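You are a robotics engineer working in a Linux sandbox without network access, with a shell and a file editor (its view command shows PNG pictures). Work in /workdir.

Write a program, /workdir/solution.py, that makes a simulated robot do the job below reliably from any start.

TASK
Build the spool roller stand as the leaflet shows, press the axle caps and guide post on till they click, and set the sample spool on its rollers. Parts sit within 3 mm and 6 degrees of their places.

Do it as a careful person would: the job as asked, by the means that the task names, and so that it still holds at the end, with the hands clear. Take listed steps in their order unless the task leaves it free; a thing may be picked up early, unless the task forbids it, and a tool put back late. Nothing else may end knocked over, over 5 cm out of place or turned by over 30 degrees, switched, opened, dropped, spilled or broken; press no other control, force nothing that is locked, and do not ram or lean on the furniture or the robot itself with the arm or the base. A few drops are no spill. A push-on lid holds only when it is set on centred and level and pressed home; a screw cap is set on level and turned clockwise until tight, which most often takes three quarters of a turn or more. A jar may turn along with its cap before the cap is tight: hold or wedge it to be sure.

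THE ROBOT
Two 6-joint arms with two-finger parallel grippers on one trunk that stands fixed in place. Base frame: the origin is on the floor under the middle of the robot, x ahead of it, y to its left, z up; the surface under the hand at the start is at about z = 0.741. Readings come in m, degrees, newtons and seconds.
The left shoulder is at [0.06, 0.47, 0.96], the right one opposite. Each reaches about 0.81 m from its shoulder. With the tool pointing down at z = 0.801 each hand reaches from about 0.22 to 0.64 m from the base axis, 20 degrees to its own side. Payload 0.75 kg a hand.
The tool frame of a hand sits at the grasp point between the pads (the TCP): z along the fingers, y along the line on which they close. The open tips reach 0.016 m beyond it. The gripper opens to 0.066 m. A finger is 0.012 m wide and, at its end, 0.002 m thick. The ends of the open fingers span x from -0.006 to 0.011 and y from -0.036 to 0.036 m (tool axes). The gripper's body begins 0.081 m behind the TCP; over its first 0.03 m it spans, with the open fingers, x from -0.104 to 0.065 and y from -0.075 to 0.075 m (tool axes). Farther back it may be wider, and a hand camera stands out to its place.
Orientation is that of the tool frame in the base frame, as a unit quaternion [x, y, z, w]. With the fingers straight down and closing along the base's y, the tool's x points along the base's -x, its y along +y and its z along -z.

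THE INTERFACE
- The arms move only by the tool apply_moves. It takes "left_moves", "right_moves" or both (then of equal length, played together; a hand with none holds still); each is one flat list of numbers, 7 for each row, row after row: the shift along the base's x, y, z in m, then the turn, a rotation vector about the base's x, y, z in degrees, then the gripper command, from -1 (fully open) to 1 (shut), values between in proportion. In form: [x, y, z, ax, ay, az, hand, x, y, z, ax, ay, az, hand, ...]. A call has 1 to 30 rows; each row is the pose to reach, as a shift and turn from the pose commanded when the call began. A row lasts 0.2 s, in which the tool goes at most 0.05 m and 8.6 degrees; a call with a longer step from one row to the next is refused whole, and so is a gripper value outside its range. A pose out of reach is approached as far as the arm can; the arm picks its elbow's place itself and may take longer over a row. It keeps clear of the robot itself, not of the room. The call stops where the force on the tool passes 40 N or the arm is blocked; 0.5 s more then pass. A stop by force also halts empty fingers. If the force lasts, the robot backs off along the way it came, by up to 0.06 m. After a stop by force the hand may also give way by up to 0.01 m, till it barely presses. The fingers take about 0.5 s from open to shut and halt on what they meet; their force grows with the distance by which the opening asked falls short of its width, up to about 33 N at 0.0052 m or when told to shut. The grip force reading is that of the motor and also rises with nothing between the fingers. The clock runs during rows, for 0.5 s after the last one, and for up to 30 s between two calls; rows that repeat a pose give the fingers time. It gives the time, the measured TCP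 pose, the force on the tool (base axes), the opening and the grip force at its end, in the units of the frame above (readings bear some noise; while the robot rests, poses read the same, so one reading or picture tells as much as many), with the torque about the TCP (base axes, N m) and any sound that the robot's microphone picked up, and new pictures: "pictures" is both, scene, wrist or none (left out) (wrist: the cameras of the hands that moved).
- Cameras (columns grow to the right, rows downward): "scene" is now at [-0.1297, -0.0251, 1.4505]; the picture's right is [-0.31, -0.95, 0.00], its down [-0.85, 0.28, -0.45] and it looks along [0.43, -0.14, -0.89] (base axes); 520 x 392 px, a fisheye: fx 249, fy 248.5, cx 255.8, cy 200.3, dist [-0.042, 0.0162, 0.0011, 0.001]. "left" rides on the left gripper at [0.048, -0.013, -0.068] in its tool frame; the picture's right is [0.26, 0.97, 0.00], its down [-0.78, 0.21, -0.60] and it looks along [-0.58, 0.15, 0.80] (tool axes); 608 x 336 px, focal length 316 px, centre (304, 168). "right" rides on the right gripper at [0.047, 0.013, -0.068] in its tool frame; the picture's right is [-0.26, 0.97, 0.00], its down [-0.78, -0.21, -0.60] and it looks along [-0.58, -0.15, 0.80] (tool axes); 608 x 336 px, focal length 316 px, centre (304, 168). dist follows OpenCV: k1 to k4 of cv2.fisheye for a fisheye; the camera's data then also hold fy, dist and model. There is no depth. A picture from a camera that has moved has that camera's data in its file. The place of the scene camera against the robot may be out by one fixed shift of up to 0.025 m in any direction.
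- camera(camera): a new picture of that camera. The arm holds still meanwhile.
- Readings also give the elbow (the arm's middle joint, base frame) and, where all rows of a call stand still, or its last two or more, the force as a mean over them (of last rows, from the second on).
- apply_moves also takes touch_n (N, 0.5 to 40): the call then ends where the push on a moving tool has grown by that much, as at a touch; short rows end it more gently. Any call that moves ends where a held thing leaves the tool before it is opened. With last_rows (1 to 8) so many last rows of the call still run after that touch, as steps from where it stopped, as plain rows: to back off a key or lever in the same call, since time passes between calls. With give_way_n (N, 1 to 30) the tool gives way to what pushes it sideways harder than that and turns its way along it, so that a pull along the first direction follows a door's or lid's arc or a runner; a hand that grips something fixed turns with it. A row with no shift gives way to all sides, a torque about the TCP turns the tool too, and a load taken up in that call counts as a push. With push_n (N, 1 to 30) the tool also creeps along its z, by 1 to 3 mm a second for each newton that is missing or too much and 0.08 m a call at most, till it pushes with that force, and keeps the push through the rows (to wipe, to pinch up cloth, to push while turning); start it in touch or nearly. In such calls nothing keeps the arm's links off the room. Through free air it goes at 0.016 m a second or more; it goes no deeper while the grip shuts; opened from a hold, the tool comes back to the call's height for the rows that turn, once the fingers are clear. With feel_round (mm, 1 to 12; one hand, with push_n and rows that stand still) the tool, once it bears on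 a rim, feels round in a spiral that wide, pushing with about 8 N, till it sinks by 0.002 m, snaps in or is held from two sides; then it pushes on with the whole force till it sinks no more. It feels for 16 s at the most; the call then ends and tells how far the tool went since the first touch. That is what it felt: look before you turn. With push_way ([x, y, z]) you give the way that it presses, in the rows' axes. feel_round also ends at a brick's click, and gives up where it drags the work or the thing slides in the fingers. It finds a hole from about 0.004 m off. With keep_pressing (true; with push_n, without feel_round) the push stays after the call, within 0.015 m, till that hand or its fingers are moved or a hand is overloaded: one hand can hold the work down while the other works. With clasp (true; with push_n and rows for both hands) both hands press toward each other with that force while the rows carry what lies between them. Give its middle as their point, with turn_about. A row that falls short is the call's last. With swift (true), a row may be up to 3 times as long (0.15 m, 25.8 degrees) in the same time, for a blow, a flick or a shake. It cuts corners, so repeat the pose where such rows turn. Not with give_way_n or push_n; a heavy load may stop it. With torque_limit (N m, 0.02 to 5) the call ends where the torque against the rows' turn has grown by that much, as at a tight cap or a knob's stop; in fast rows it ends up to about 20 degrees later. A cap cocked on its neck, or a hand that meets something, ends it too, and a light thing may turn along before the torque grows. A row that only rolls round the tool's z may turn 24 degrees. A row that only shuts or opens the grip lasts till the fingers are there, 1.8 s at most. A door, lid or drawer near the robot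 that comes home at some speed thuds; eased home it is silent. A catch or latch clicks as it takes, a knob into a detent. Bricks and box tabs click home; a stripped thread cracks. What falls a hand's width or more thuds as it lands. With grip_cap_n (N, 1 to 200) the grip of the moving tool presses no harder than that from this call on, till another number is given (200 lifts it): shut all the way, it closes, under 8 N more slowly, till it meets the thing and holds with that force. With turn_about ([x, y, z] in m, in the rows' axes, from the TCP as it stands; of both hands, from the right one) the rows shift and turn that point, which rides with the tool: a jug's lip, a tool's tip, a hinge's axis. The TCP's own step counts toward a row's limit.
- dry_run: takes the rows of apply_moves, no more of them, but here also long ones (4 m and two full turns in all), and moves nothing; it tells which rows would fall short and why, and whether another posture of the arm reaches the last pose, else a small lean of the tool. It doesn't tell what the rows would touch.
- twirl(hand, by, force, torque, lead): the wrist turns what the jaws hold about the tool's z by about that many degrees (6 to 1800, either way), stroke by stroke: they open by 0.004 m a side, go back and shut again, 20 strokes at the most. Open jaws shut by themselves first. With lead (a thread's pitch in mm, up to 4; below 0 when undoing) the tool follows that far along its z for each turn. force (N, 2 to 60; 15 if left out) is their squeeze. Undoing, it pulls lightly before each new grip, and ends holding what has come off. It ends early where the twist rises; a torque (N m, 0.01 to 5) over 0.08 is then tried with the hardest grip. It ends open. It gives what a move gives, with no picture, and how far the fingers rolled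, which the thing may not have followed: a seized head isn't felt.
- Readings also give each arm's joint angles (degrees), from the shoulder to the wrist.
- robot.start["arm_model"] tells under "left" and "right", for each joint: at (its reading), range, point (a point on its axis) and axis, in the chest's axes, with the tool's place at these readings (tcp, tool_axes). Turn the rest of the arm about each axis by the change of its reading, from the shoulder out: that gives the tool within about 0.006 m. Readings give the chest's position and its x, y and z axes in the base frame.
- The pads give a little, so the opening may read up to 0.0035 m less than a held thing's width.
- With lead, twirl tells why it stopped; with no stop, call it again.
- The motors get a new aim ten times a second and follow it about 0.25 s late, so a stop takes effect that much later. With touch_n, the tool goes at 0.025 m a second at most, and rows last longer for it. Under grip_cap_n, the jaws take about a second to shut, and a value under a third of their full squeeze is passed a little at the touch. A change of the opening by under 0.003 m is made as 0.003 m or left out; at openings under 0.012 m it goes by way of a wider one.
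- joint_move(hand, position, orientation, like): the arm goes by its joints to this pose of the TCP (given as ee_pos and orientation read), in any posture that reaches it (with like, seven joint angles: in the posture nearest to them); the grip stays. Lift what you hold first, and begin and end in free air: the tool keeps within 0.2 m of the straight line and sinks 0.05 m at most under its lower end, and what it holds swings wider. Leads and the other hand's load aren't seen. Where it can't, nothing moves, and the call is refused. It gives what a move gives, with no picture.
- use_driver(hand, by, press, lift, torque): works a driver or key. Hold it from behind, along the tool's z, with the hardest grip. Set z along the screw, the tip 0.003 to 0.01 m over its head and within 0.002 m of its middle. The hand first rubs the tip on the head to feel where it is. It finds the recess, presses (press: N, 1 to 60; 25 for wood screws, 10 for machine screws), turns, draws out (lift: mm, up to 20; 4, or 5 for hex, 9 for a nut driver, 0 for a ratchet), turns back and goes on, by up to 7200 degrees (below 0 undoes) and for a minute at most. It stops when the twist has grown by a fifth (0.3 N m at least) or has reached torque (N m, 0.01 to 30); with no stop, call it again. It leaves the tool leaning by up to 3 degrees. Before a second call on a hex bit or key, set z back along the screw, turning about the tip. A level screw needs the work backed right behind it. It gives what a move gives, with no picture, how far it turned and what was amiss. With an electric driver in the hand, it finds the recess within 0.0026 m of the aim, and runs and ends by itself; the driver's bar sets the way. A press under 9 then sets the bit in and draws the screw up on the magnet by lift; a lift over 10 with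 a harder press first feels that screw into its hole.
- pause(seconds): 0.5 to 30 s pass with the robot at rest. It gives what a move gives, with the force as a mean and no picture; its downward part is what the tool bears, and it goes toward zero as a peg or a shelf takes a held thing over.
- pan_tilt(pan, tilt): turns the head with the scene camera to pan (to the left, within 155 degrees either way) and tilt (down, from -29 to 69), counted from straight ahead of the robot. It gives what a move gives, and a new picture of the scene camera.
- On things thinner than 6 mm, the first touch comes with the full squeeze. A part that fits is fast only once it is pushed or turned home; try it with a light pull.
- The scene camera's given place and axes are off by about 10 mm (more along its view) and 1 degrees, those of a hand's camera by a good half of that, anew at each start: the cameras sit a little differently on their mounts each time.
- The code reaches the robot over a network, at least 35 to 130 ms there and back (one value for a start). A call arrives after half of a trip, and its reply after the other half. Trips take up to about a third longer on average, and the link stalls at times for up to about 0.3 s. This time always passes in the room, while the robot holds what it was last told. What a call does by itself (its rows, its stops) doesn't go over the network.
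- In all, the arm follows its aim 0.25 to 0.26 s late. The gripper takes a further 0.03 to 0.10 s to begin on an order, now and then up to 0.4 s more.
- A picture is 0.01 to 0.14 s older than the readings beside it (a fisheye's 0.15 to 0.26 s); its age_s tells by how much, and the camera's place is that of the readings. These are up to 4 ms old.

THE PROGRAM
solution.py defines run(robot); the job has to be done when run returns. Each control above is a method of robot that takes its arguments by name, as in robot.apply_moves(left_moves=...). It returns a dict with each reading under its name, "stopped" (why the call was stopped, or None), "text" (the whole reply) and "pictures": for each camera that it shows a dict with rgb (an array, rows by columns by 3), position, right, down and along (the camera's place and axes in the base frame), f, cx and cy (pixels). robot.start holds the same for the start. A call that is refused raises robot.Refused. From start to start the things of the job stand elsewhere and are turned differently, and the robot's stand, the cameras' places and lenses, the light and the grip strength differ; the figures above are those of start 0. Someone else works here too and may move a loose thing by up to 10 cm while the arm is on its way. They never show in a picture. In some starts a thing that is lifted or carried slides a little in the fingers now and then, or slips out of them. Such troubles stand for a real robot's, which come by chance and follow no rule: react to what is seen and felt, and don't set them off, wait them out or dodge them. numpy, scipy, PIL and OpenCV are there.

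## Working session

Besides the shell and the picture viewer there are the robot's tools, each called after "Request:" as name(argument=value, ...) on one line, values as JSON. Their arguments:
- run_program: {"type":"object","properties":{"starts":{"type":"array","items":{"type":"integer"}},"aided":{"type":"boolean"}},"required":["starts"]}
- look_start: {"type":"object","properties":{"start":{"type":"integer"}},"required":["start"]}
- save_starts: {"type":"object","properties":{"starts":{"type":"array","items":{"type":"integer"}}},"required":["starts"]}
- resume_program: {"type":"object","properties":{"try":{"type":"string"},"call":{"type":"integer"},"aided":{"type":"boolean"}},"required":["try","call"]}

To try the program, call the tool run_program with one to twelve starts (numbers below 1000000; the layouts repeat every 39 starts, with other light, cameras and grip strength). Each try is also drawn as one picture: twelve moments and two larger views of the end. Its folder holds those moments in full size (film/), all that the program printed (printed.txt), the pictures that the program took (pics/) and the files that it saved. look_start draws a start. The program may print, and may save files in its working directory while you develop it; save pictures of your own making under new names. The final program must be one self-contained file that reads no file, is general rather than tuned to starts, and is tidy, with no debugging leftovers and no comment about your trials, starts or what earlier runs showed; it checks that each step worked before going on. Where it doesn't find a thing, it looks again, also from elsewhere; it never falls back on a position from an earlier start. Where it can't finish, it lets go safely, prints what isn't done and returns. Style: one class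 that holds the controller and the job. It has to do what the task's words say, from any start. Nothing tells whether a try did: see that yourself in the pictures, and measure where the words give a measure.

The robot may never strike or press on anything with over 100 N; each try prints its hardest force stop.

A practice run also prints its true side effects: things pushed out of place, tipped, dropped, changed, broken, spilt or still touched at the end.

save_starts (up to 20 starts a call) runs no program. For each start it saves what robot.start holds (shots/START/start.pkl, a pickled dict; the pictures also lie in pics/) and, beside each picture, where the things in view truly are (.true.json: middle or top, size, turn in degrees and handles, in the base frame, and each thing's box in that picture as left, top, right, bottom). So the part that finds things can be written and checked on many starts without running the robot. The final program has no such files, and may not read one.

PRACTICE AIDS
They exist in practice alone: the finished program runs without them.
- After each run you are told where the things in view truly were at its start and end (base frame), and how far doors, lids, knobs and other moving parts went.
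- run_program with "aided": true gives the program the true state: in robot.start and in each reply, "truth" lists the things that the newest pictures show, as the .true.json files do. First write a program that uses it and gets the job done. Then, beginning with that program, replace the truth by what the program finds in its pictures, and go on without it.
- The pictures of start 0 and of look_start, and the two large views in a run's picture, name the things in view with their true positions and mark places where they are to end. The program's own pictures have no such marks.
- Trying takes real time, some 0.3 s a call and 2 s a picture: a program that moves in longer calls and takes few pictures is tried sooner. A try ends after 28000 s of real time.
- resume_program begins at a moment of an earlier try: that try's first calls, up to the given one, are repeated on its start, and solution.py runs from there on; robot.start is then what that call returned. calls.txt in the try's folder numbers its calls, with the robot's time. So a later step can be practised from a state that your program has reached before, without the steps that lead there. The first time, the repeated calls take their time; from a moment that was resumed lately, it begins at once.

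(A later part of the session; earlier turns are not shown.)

```bash
cd /workdir; cat > tools/capd.py <<'E'
exec(open('/workdir/tools/replay.py').read())
import re
def shares(view,T):
    inside=(render(view,[(CAP.shape,T)])>0)&~view.hidden
    px=view.rgb[inside][None]
    if not inside.any(): return (0,0)
    h,s,v=np.moveaxis(cv2.cvtColor(np.maximum(px,0),cv2.COLOR_RGB2HSV),-1,0)
    return round(float(has_colour(px,'black').mean()),2), round(float(has_colour(px,'yellow').mean()),2)
for run in sys.argv[1:]:
    L=load(run); lines=open(f'/workdir/runs/{run}/ev.txt').read().split('\n'); neg=0; step=-1; put=False
    for l in lines:
        m=re.search(r'> mount (\d+)',l)
        if m:
            if int(m[1])!=step: put=False
            step=int(m[1])
        if 'line_up' in l: put=True
        m=re.search(r'fit (\d+) lies axle cap (\S+)',l)
        if m:
            b,t,V,F=restore(L,int(m[1])); e=re.search(r'err\[.*?\]',l)
            print(run,m[1],m[2],[shares(v,F['pose']) for v in V],e[0] if e else '')
        m=re.search(r'fit (\d+) lies roller',l)
        if m and step in (8,9) and not put:
            b,t,V,F=restore(L,int(m[1])); cap=[x for x in b.things if x.kind is CAP and not x.on][0]
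            cap.on,cap.pose=b.base,b.base.pose@STEPS[step].seat
            f=b.recheck(cap,V,certainty((2,2,2,20,4,4),cap.pose,cap.pose))
            print(run,m[1],'NEG',f and round(f.support,2),[shares(v,cap.pose) for v in V])
E
timeout 550 python3 tools/capd.py 103_start43 103_start69 103_start29 103_start9 103_start66 103_start70 2>&1 | cut -c1-110
```

```text
103_start43 254 NEG None [(0.0, 0.0), (0.04, 0.02)]
103_start43 266 0.55/174 [(0.91, 0.02), (0.62, 0.0)] err[3.9 2.8 0.6]
103_start43 268 0.59/182 [(0.62, 0.0), (0.85, 0.02)] err[3.9 2.7 0.5]
103_start43 274 0.64/161 [(0.57, 0.0), (0.62, 0.01)] err[3.6 2.3 0.6]
103_start43 283 0.58/174 [(0.9, 0.02), (0.63, 0.0)] err[3.7 2.8 0.8]
103_start43 285 0.61/182 [(0.64, 0.0), (0.85, 0.02)] err[3.7 2.7 0.8]
103_start43 291 0.66/164 [(0.56, 0.0), (0.63, 0.01)] err[3.8 2.1 0.6]
103_start43 300 0.57/174 [(0.91, 0.01), (0.62, 0.01)] err[3.1 3.  0.6]
103_start43 302 0.59/184 [(0.62, 0.01), (0.85, 0.03)] err[3.  3.  0.6]
103_start43 308 0.65/163 [(0.56, 0.0), (0.63, 0.01)] err[2.8 2.5 0.4]
103_start43 317 0.61/169 [(0.91, 0.0), (0.87, 0.01)] err[3.5 3.  0.4]
103_start43 319 0.62/179 [(0.88, 0.01), (0.84, 0.02)] err[3.4 3.  0.4]
103_start43 325 0.66/161 [(0.57, 0.0), (0.85, 0.0)] err[3.  2.8 0.4]
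103_start43 334 0.61/173 [(0.92, 0.0), (0.88, 0.01)] err[ 3.2  2.1 -0.6]
103_start43 336 0.62/179 [(0.88, 0.01), (0.84, 0.03)] err[ 3.1  2.1 -0.6]
103_start43 342 0.61/171 [(0.92, 0.0), (0.87, 0.0)] err[ 3.3  2.1 -0.3]
103_start43 344 0.61/180 [(0.87, 0.01), (0.85, 0.03)] err[ 3.3  2.  -0.4]
103_start69 240 NEG None [(0.05, 0.0), (0.06, 0.03)]
103_start69 249 0.53/170 [(0.9, 0.01), (0.94, 0.0)] err[ 0.6 -1.2  0.5]
103_start69 251 0.52/178 [(0.95, 0.0), (0.89, 0.02)] err[ 0.6 -1.3  0.3]
103_start69 257 0.55/163 [(0.57, 0.0), (0.92, 0.01)] err[ 1.  -1.2  0.4]
103_start69 259 0.53/179 [(0.93, 0.01), (0.87, 0.01)] err[ 0.9 -0.6  0.8]
103_start69 490 0.56/163 [(0.57, 0.0), (0.92, 0.01)] err[ 0.9 -1.2  0.3]
103_start69 492 0.58/178 [(0.94, 0.01), (0.87, 0.01)] err[ 0.8 -0.7  0.5]
103_start69 754 0.53/171 [(0.93, 0.0), (0.95, 0.01)] err[ 0.8 -1.3  0.3]
103_start69 756 0.52/179 [(0.95, 0.01), (0.87, 0.01)] err[ 0.7 -1.3  0.2]
103_start69 958 0.54/164 [(0.57, 0.0), (0.93, 0.01)] err[ 0.6 -1.2 -0.2]
103_start69 960 0.55/178 [(0.94, 0.01), (0.87, 0.01)] err[ 0.4 -0.8  0. ]
103_start69 1183 0.54/164 [(0.57, 0.0), (0.93, 0.01)] err[ 0.6 -1.3  0. ]
103_start69 1185 0.55/178 [(0.94, 0.0), (0.88, 0.01)] err[ 0.5 -0.9  0.3]
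103_start69 1417 0.56/163 [(0.57, 0.0), (0.92, 0.01)] err[ 0.8 -1.5 -0. ]
103_start69 1419 0.54/179 [(0.94, 0.01), (0.89, 0.01)] err[ 0.6 -1.   0.2]
103_start69 1682 0.67/160 [(0.57, 0.0), (0.89, 0.02)] err[ 0.1 -1.5 -1.8]
103_start69 1685 0.71/161 [(0.59, 0.0), (0.9, 0.01)] err[ 0.2 -1.4 -1.8]
103_start69 1689 0.62/160 [(0.59, 0.0), (0.89, 0.01)] err[ 0.  -1.7 -1.5]
103_start69 1692 NEG None [(0.01, 0.0), (0.0, 0.0)]
103_start69 1704 0.66/156 [(0.57, 0.0), (0.88, 0.01)] err[ 0.3 -2.1 -1.9]
103_start69 1708 0.58/153 [(0.56, 0.0), (0.91, 0.01)] err[ 0.7 -1.8 -1. ]
103_start69 1710 0.56/164 [(0.92, 0.01), (0.89, 0.02)] err[ 0.8 -1.8 -1.5]
103_start29 361 NEG None [(0.02, 0.01), (0.01, 0.03)]
103_start29 370 0.90/170 [(0.92, 0.01), (0.9, 0.02)] err[-1.3  2.7 -1. ]
103_start29 374 0.77/172 [(0.92, 0.01), (0.9, 0.02)] err[-1.3  2.9  0.3]
103_start29 377 NEG None [(0.03, 0.02), (0.05, 0.03)]
103_start29 386 0.81/175 [(0.9, 0.01), (0.91, 0.02)] err[-1.4  2.4 -0.8]
103_start29 390 0.75/174 [(0.9, 0.01), (0.91, 0.02)] err[-1.2  2.6  0.2]
103_start9 288 NEG None [(0.04, 0.05), (0.0, 0.02)]
103_start9 297 0.62/164 [(0.9, 0.0), (0.9, 0.01)] err[ 7.9 -0.9 -0.1]
103_start9 301 0.58/162 [(0.94, 0.01), (0.92, 0.02)] err[ 8.4 -1.  -0.8]
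103_start9 303 0.55/179 [(0.92, 0.02), (0.91, 0.03)] err[ 8.4 -1.  -0.9]
103_start9 306 NEG None [(0.0, 0.03), (0.0, 0.02)]
103_start9 315 0.63/171 [(0.88, 0.02), (0.65, 0.01)] err[ 8.9 -0.8 -0.7]
103_start9 319 0.60/164 [(0.36, 0.0), (0.66, 0.01)] err[ 9.4 -1.  -0.3]
103_start9 321 0.57/181 [(0.67, 0.01), (0.92, 0.03)] err[ 9.4 -1.  -0.5]
103_start66 244 NEG None [(0.01, 0.01), (0.05, 0.0)]
103_start66 256 0.95/141 [(0.43, 0.01), (0.77, 0.01)] err[5.7 4.3 1.3]
103_start66 260 0.89/142 [(0.42, 0.03), (0.76, 0.03)] err[5.9 3.7 1.6]
103_start66 263 NEG None [(0.01, 0.01), (0.03, 0.02)]
103_start66 275 0.99/128 [(0.82, 0.01), (0.82, 0.02)] err[4.4 3.7 1.2]
103_start66 279 0.82/159 [(0.92, 0.01), (0.8, 0.02)] err[5.1 3.3 0.7]
103_start70 333 NEG None [(0.01, 0.06), (0.0, 0.01)]
103_start70 342 0.80/173 [(0.94, 0.01), (0.8, 0.0)] err[-1.6  3.3  0.3]
103_start70 346 0.73/173 [(0.94, 0.01), (0.91, 0.0)] err[-1.1  2.9  0.4]
103_start70 349 NEG None [(0.02, 0.01), (0.09, 0.03)]
103_start70 358 0.72/170 [(0.95, 0.0), (0.65, 0.01)] err[-1.7  3.2 -0.3]
103_start70 362 0.70/172 [(0.94, 0.0), (0.82, 0.01)] err[-0.9  3.2  0.1]
```

```bash
cd /workdir; cat tools/ed.py; python3 - <<'E'
exec(open('/workdir/tools/ed.py').read())
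sub('''            found = len(views) > 1 and self.recheck(thing, views[-2:], slack)
            if found and (found.support > 0.62 or thing.kind is not CAP):
                thing.lost = False
                return True
''','''            found = len(views) > 1 and self.recheck(thing, views[-2:], slack)
            if len(views) > 1 and thing.kind is CAP:
                found = (found.support if found else 0.35) + blackness(views[-2:], thing.pose) > 1.05
            if found:
                thing.lost = False
                return True
''')
sub('''def bare_table(''','''def blackness(views, T):
    """The share of a cap's silhouette that views show black."""
    return np.mean([has_colour(view.rgb, 'black')[render(view, [(CAP.shape, T)]) > 0].mean() for view in views])


def bare_table(''')
E
python3 tools/ev.py 103_start69 2500 3300 2>&1 | cut -c1-150 | tail -32; tail -5 runs/103_start69/printed.txt
```

```text
import glob,re
def _find(a):
    F=[f for f in sorted(glob.glob('/workdir/src/*.py')) if a in open(f).read()]
    assert len(F)==1 and open(F[0]).read().count(a)==1,(F,a[:70]); return F[0],open(F[0]).read()
def sub(a,b):
    f,s=_find(a); open(f,'w').write(s.replace(a,b))
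def fn(name,b):
    """replace a whole function or method (b may be empty or hold several)"""
    f,s=_find(f'def {name}('); m=re.search(rf'^( *)def {name}\(.*\n(?:(?:\1 .*)?\n)*',s,re.M); old=m.group(0); tail=old[len(old.rstrip('\n')):]
    open(f,'w').write(s.replace(old,b.strip('\n')+tail if b else ''))
def fsub(f,a,b):
    s=open(f).read(); assert a in s,a[:70]; open(f,'w').write(s.replace(a,b))
2796 f1721 lies base .82/431 d [.7 -.4 -.1 .1 0 .1] err[.6 -2.1 -1.1] 
2803 f1722 tie base .81/577 d [-.2 .8 -.6 -.2 .3 -.2] err[.4 -1.3 -1.7] 
2803 f1723 lies guide post .97/127 d [0 .1 .2 .2 0 -.3] err[.4 -1.5 -1.8] 
2803 seat 10 [-.2 .1 .2] .2 
2803 > mount 11 
2807 f1724 lies base .84/762 d [-.7 .1 .2 -.3 .4 -.1] err[-.1 -2 -.9] 
2810 f1725 tie base .75/432 d [-.7 -.1 -.4 -.2 0 -.1] err[-.8 -2 -1.2] 
2810 f1726 lies roller .95/197 d [.1 -.7 0 -.5 .7 0] err[.4 -1.9 -.4] tilt 90 
2810 seat 4 [.9 .3 .7] .1 
2813 f1727 lies base .81/712 d [.2 .4 .2 0 0 -.1] err[.1 -1.5 -.7] 
2816 f1728 tie base .79/783 d [-.8 0 -.2 -.1 0 .1] err[-.7 -1.5 -1] 
2816 f1729 lies roller .97/207 d [-.1 -.1 -.2 .3 .3 0] err[.4 -.5 -.2] tilt 90 
2816 seat 5 [.6 .3 .5] .3 
2816 > seize spool spool 
2822 f1730 seiz axle rack .90/126 d [-.1 -1.3 .1 0 .2 -.1] err[-.7 -2.2 -2.4] 
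2822 f1731 seiz spool .94/69 d [.1 0 .2 0 0 0] err[-.1 -2.6 -2.4] tilt 90 
2822 > close_on right spool 
2837 width 44.8 grasp err [.7 0 .6 0 .2 -.4] 
2841 > line_up right spool 
2852 f1732 gaug base .81/446 d [-.1 -.6 -.4 .1 -.3 .4] err[0 -2.1 -1.1] 
2852 f1733 gaug base NONE 
2852 f1734 gaug base 1.00/45 d [-.4 .1 -.2 -.1 0 .2] err[-.4 -2.1 -1.3] 
2852 f1735 tie base .81/447 d [.5 -.4 -.2 .1 -.2 -.1] err[.1 -2.4 -1.4] 
2852 f1736 insp spool .73/156 d [-1.1 -.9 .1 -.9 1.1 .3] err[-.3 -1.7 -2.1] tilt 90 
2867 > release right 
2872 > mount 11 
2876 f1737 lies base .79/406 d [.9 -.3 .1 .2 -.1 -.2] err[.5 -2.4 -1.2] 
2879 f1738 tie base .62/452 d [-.7 -.3 -.3 0 0 -.2] err[-.2 -2.7 -1.5] 
2879 f1739 lies spool .79/261 d [.1 -2.3 -1.2 3.4 .1 .4] err[.3 -2.2 -1.9] tilt 94 
2879 seat 11 [.7 .2 .6] 3.6 
2879 > free_hands 
2881 2881 calls 356 pics 4337.2 s; real 5044 
trouble: 8 the axle cap is nowhere to be seen
trouble: 8 the axle cap is nowhere to be seen
trouble: 8 the axle cap is nowhere to be seen
trouble: 8 the axle cap is nowhere to be seen
2881 calls 356 pics 4337.2 s; real 5044
```

```bash
cd /workdir; for r in 29 9 66 69 70 76 47 52 61; do echo -n "$r: "; grep -E "seat 11|lies spool" runs/103_start$r/ev.txt | cut -c13-130 | tr '\n' '|'; echo; done; ls runs/103_start69/film
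```

```text
29: fit 419 lies spool 0.91/245 d [-0.5  0.3 -1.3  0.1  1.4 -0.2] err[-0.8  3.1 -0.7] yaw -79/-168.0 tilt 90|PRINT seat 11 [-0.9 -0.  -0.4] 0.3|
9: fit 354 lies spool 0.85/262 d [ 0.   0.7 -0.   0.7  0.1  0.2] err[ 7.2 -0.7 -0.9] yaw -119/152.0 tilt 90|PRINT seat 11 [-0.4  0.1 -0.7] 0.7|
66: fit 308 lies spool 0.70/250 d [-0.2 -0.1 -0.  -0.6 -0.2 -0. ] err[5.9 4.1 1.4] yaw -132/137.0 tilt 90|PRINT seat 11 [-1.2  0.9 -0.4] 0.2|
69: fit 1739 lies spool 0.79/261 d [ 0.1 -2.3 -1.2  3.4  0.1  0.4] err[ 0.3 -2.2 -1.9] yaw -89/50.0 tilt 94|PRINT seat 11 [0.7 0.2 0.6] 3.6|
70: fit 391 lies spool 0.86/244 d [ 0.   0.4 -0.   0.5  0.1  0. ] err[-1.7  3.  -0.4] yaw -74/15.0 tilt 90|PRINT seat 11 [-0.1  0.3 -0.8] 0.4|
76: fit 302 lies spool 0.92/285 d [ 0.2  0.4 -0.1  0.3 -0.5  0.3] err[3.5 1.8 0.6] yaw -113/-24.0 tilt 90|PRINT seat 11 [ 0.3  0.2 -0.9] 0.4|
47: fit 325 lies spool 0.74/245 d [-0.1  0.1 -0.1 -0.3 -0.2  0.1] err[ 1.4  2.5 -0.4] yaw -139/132.0 tilt 90|PRINT seat 11 [-0.6  0.7 -0.4] 0.1|
52: fit 335 lies spool 0.95/266 d [-0.   0.  -0.  -0.  -0.1 -0. ] err[-1.2 -2.   0.5] yaw -78/12.0 tilt 90|PRINT seat 11 [-0.1  0.  -0.6] 0.0|
61: fit 294 lies spool 0.82/262 d [ 0.1  0.  -0.1 -0.6 -1.3  0.2] err[ 4.7  0.5 -0.8] yaw -118/153.0 tilt 90|PRINT seat 11 [-0.7 -0.2 -0.4] 0.1|
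00_0s.png
01_78s.png
02_176s.png
03_464s.png
04_796s.png
05_1087s.png
06_1487s.png
07_2028s.png
08_2631s.png
09_3237s.png
10_3806s.png
11_4337s.png
```

```bash
cd /workdir; python3 tools/fits.py 103_start69 2 1.3 - 1739 1736 && echo ok
```

```text
ok
```

View /workdir/v/a.png

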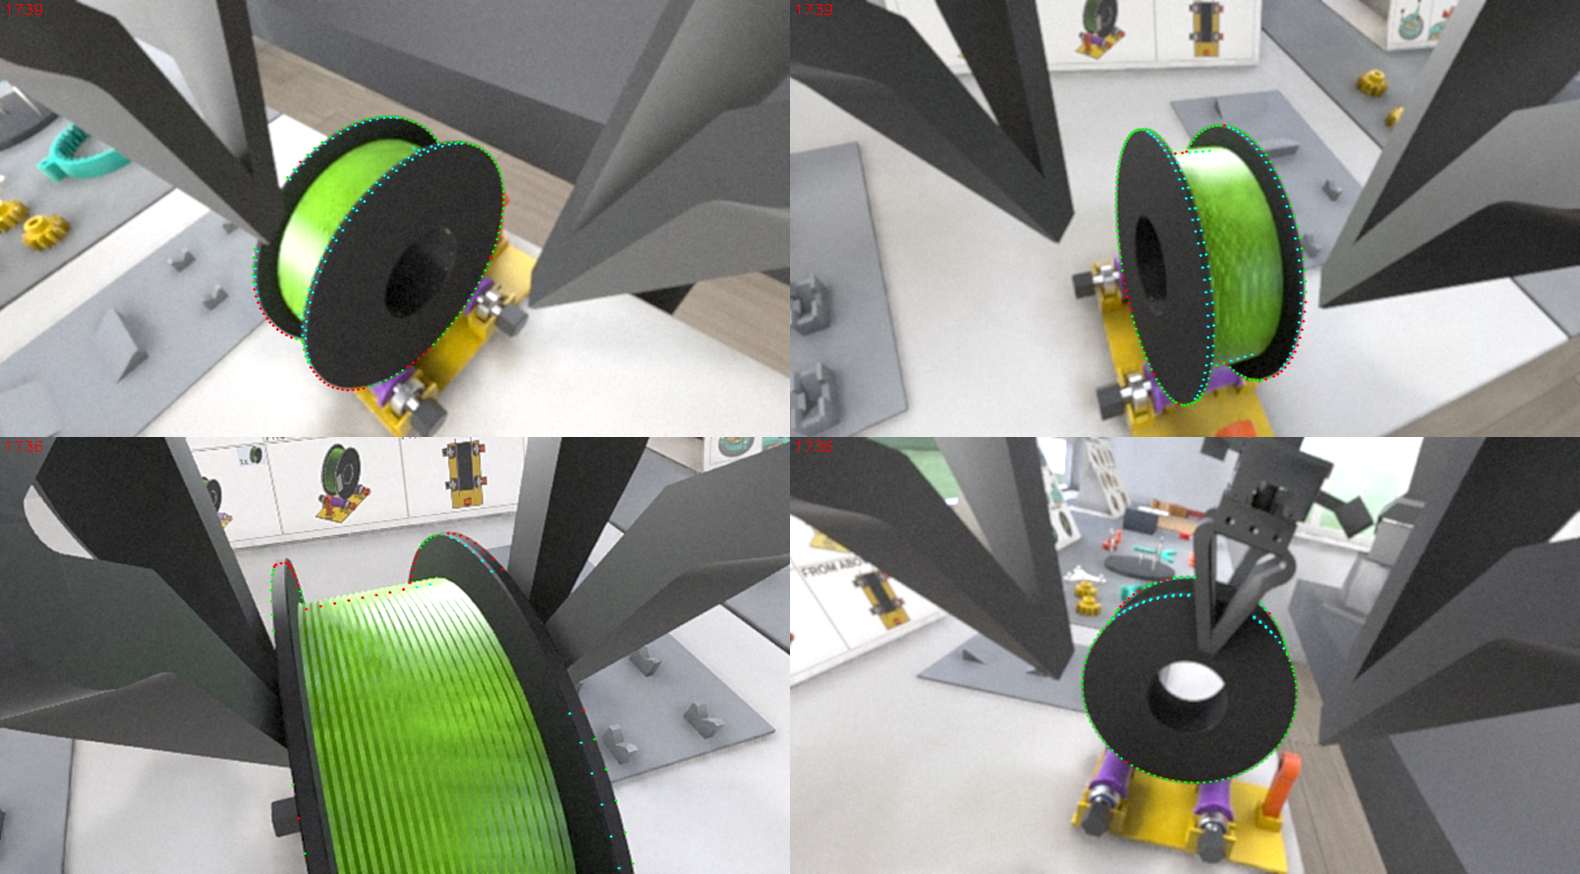

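```bash
cd /workdir; grep -c blackness src/*.py | tr '\n' ' '; python3 - <<'E'
exec(open('/workdir/tools/ed.py').read())
sub('''        """Hovers the load before its seat and measures both with the cameras of both hands."""
        tool = self.holding_at(arm, self.base.pose @ seat)
        way, sight = self.base.pose[:3, :3] @ step.way, tool[:3, :3] @ (FINGERTIPS - arm.mount[:3, 3])
''','''        """Hovers the load before its seat and measures both with the cameras of both hands.

        The free hand looks across the other's line of sight, or at the edge of the spool, which hides its own foot.
        """
        tool, way = self.holding_at(arm, self.base.pose @ seat), self.base.pose[:3, :3] @ step.way
        sight = tool[:3, :3] @ (Y if step.kind is SPOOL else FINGERTIPS - arm.mount[:3, 3])
''')
sub('''            if norm(np.cross(offset, step.way)) < (7 if step.short else 2.7) * MM and askew < 12 * DEG:
''','''            play, lean = (4, 2) if step.kind is SPOOL else (7 if step.short else 2.7, 12)
            if norm(np.cross(offset, step.way)) < play * MM and askew < lean * DEG:
''')
E
python3 tools/ax.py 103_start75 2>&1 | cut -c1-330 | head -60
```

```text
src/10_head.py:0 src/20_arm.py:0 src/30_solids.py:0 src/40_parts.py:0 src/50_vision.py:1 src/60_plan.py:0 src/70_control.py:0 src/72_look.py:1 src/74_handle.py:0 src/76_job.py:0  
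636 S L [21x 0:95.6..2:91.4] !axle slipped out of fingers rf s6 [89.2 0. -11.3] 8.8 
787 S [223x 0:91.8..15:14.0] s6 [15.8 0.3 0.1] 2.4 P1473 s6 [8.5 0. 0.9] 1.0 s4 [0.9 -0.1 0.8] 0.2 P1655 s6 [2.3 -0.7 1.3] 0.2 
1807 S ! held thing left tool; comma rf 
1854 S L [34x 0:97.1..5:96.1] L [204x 0:95.3..22:16.6] s7 [22.8 0.1 0.3] 1.8 
2632 S [121x 0:24.6..20:13.7] s7 [16.4 0.2 0.2] 3.3 P3176 s7 [15.7 0.1 0.8] 2.1 s5 [-0.3 0.1 0.2] 0.3 P3284
```

```bash
cd /workdir; python3 - <<'E'
import re
for run,lo,hi in (('103_start75',787,1470),('103_start75',1990,2630),('103_start75',2632,3300)):
    out=[]
    for l in open(f'/workdir/runs/{run}/ev.txt'):
        n=int(l.split()[0])
        if lo<=n<=hi:
            m=re.search(r'dbg feed (\S+)(.*)',l)
            if m: out.append(m[1])
            m=re.search(r'dbg vice (.*)',l)
            if m: out.append('v'+m[1].replace(' ',':'))
            if 'TEXT' in l: out.append('<'+l.split('TEXT')[1].strip()[:30]+'>')
    keep=[o for i,o in enumerate(out) if i%3==0 or o[0] in '<']
    print(' '.join(keep)); print()
E
for r in 29 9 66 69 70 76 47 52 61 43; do echo -n "$r: "; grep "> mount" runs/103_start$r/ev.txt | awk '!s[$5]++{printf "%s@%s ",$5,$1}'; tail -1 runs/103_start$r/printed.txt; done
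```

```text
0:91.8 5:91.5 11:91.2 17:90.6 20:86.7 19:81.2 22:79.1 2:69.7 8:69.5 13:69.6 19:69.2 22:60.3 19:56.6 <stopped in row 2 (right hand):> 17:55.8 22:55.6 <stopped in row 2 (right hand):> 15:55.5 21:55.2 <stopped in row 2 (right hand):> 15:54.6 21:54.3 19:41.3 22:40.5 <stopped in row 2 (right hand):> 17:39.4 <stopped in row 2 (right hand):> 17:38.8 22:38.2 <stopped in row 2 (right hand):> 15:36.9 20:36.9 22:36.2 <stopped in row 2 (right hand):> 15:35.8 21:35.4 <stopped in row 2 (right hand):> 15:34.5 20:33.3 22j:24.4 20:21.1 22:20.2 <stopped in row 2 (right hand):> 15:19.3 20:19.1 <stopped in row 2 (right hand):> 13:19.3 19:18.9 <stopped in row 2 (right hand):> 13:18.6 19:18.5 <stopped in row 2 (right hand):> 13:18.5 19:18.0 <stopped in row 2 (right hand):> 17:18.0 <stopped in row 2 (right hand):> 17:17.6 <stopped in row 2 (right hand):> 17:17.5 <stopped in row 3 (right hand):> 17:17.2 22:17.0 <stopped in row 2 (right hand):> 15:16.8 21:16.8 <stopped in row 2 (right hand):> 15:16.6 21:16.6 <stopped in row 2 (right hand):> 15:16.5 21:16.4 <stopped in row 3 (right hand):> 15:16.4 21:16.4 <stopped in row 3 (right hand):> 15:16.0 21:15.8 <stopped in row 2 (right hand):> 13:15.7 19:15.5 <stopped in row 2 (right hand):> 13:15.8 19:15.2 <stopped in row 2 (right hand):> 13:15.6 19:15.3 <stopped in row 3 (right hand):> 13:15.4 19:15.3 <stopped in row 3 (right hand):> 13:15.2 19:15.1 <stopped in row 2 (right hand):> 17:14.8 <stopped in row 2 (right hand):> 17:14.8 <stopped in row 2 (right hand):> 17:14.6 <stopped in row 3 (right hand):> 17:14.5 <stopped in row 3 (right hand):> 17:14.6 <stopped in row 3 (right hand):>

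0:96.4 5:96.5 3:96.5 0:97.3 5:96.1 1:91.3 2:88.9 7:88.9 11:87.5 17:86.3 21:84.6 19:76.0 0:73.6 6:73.2 11:73.1 17:72.7 23:70.6 <stopped in row 2 (right hand):> 18:70.1 <stopped in row 2 (right hand):> 18:69.6 23:69.3 <stopped in row 2 (right hand):> 18:68.4 24:68.6 <stopped in row 2 (right hand):> 16:68.4 22:68.4 <stopped in row 2 (right hand):> 16:68.1 21:67.8 <stopped in row 2 (right hand):> 14:67.5 20:67.1 24:66.8 <stopped in row 2 (right hand):> 14:66.5 20:66.3 <stopped in row 2 (right hand):> 14:66.2 20:65.9 24j:65.6 <stopped in row 2 (right hand):> 16:65.0 22:64.9 24j:63.5 <stopped in row 2 (right hand):> 14:63.3 20:62.9 <stopped in row 2 (right hand):> 14:62.7 20:62.5 <stopped in row 2 (right hand):> 14:62.0 19:61.5 24:61.4 <stopped in row 2 (right hand):> 16:61.3 22:61.1 <stopped in row 2 (right hand):> 16:60.9 22:60.5 <stopped in row 2 (right hand):> 18:60.2 <stopped in row 2 (right hand):> 18:59.6 24:59.4 <stopped in row 2 (right hand):> 14:58.7 19:58.4 24:58.1 <stopped in row 2 (right hand):> 16:57.9 22:57.8 <stopped in row 2 (right hand):> 16:57.9 22:57.4 <stopped in row 2 (right hand):> 18:56.8 24j:56.3 <stopped in row 2 (right hand):> 14:55.9 20:55.5 24:55.1 <stopped in row 2 (right hand):> 16:54.9 22:54.7 <stopped in row 2 (right hand):> 16:54.5 21:54.4 <stopped in row 2 (right hand):> 14:51.6 17:51.6 23:51.3 21:40.1 23:39.8 21:26.5 21:24.9 24j:21.2

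0:24.6 6:24.4 11:24.2 17:24.2 22:21.5 24:19.8 <stopped in row 2 (right hand):> 16:19.9 22:19.8 <stopped in row 2 (right hand):> 16:20.0 22:19.9 <stopped in row 2 (right hand):> 16:19.5 22:19.7 <stopped in row 3 (right hand):> 14:19.9 20:19.6 24:18.7 <stopped in row 2 (right hand):> 16:18.7 22:18.4 <stopped in row 2 (right hand):> 16:18.0 22:17.9 <stopped in row 2 (right hand):> 16:17.9 22:17.5 <stopped in row 2 (right hand):> 18:17.6 <stopped in row 2 (right hand):> 18:17.2 <stopped in row 2 (right hand):> 18:16.2 23:16.0 <stopped in row 2 (right hand):> 14:16.1 20:15.6 <stopped in row 2 (right hand):> 18:15.3 24:15.3 <stopped in row 2 (right hand):> 16:15.4 22:15.4 <stopped in row 2 (right hand):> 16:15.3 22:15.1 <stopped in row 2 (right hand):> 16:15.1 22:14.8 <stopped in row 2 (right hand):> 14:14.9 20:14.6 <stopped in row 2 (right hand):> 14:14.7 20:14.3 <stopped in row 2 (right hand):> 18:14.1 <stopped in row 2 (right hand):> 18:14.0 v:4:16.2 v:24:14.8 vr:22:14.1 vr:21:13.7

29: 0@259 1@325 2@381 3@430 4@490 5@575 6@630 7@1010 8@1468 9@1588 10@1699 11@1797 1881 calls 158 pics 2584.5 s; real 3196
9: 0@284 1@339 2@398 3@458 4@512 5@591 6@691 7@1325 8@1753 9@1857 10@1960 11@2108 2190 calls 181 pics 2939.3 s; real 3866
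66: 0@212 1@268 2@326 3@377 4@440 5@489 6@546 7@911 8@1265 9@1411 10@1560 11@1668 1746 calls 148 pics 2426.3 s; real 3021
69: 0@222 1@278 2@396 3@447 4@507 5@573 6@625 7@1017 8@1653 9@2549 10@2696 11@2803 2881 calls 356 pics 4337.2 s; real 5044
70: 0@306 1@359 2@423 3@480 4@543 5@598 6@647 7@1119 8@1555 9@1659 10@1773 11@1885 1963 calls 157 pics 2620.5 s; real 3367
76: 0@215 1@269 2@335 3@384 4@437 5@494 6@553 7@924 8@1352 9@1465 10@1565 11@1666 1753 calls 150 pics 2558.2 s; real 3253
47: 0@176 1@226 2@286 3@339 4@396 5@450 6@504 7@1268 8@1621 9@1735 10@1843 11@1960 2042 calls 159 pics 3123.9 s; real 4195
52: 0@194 1@260 2@319 3@374 4@428 5@511 6@564 7@1711 8@2236 9@2340 10@2451 11@2561 2644 calls 167 pics 3107.8 s; real 4315
61: 0@189 1@249 2@308 3@365 4@425 5@479 6@530 7@932 8@1301 9@1408 10@1511 11@1618 1698 calls 145 pics 2397.9 s; real 2954
43: 0@243 1@305 2@366 3@415 4@473 5@528 6@589 7@960 8@1674 2719 calls 333 pics 4081.2 s; real 4542
```

```bash
cd /workdir; ./build.sh && python3 - <<'E'
exec(open('/workdir/tools/replay.py').read())
L=load('103_start69'); b,t,V,F=restore(L,251); print(blackness(V,F['pose']))
E
```

```text
0.9183805281259945
```

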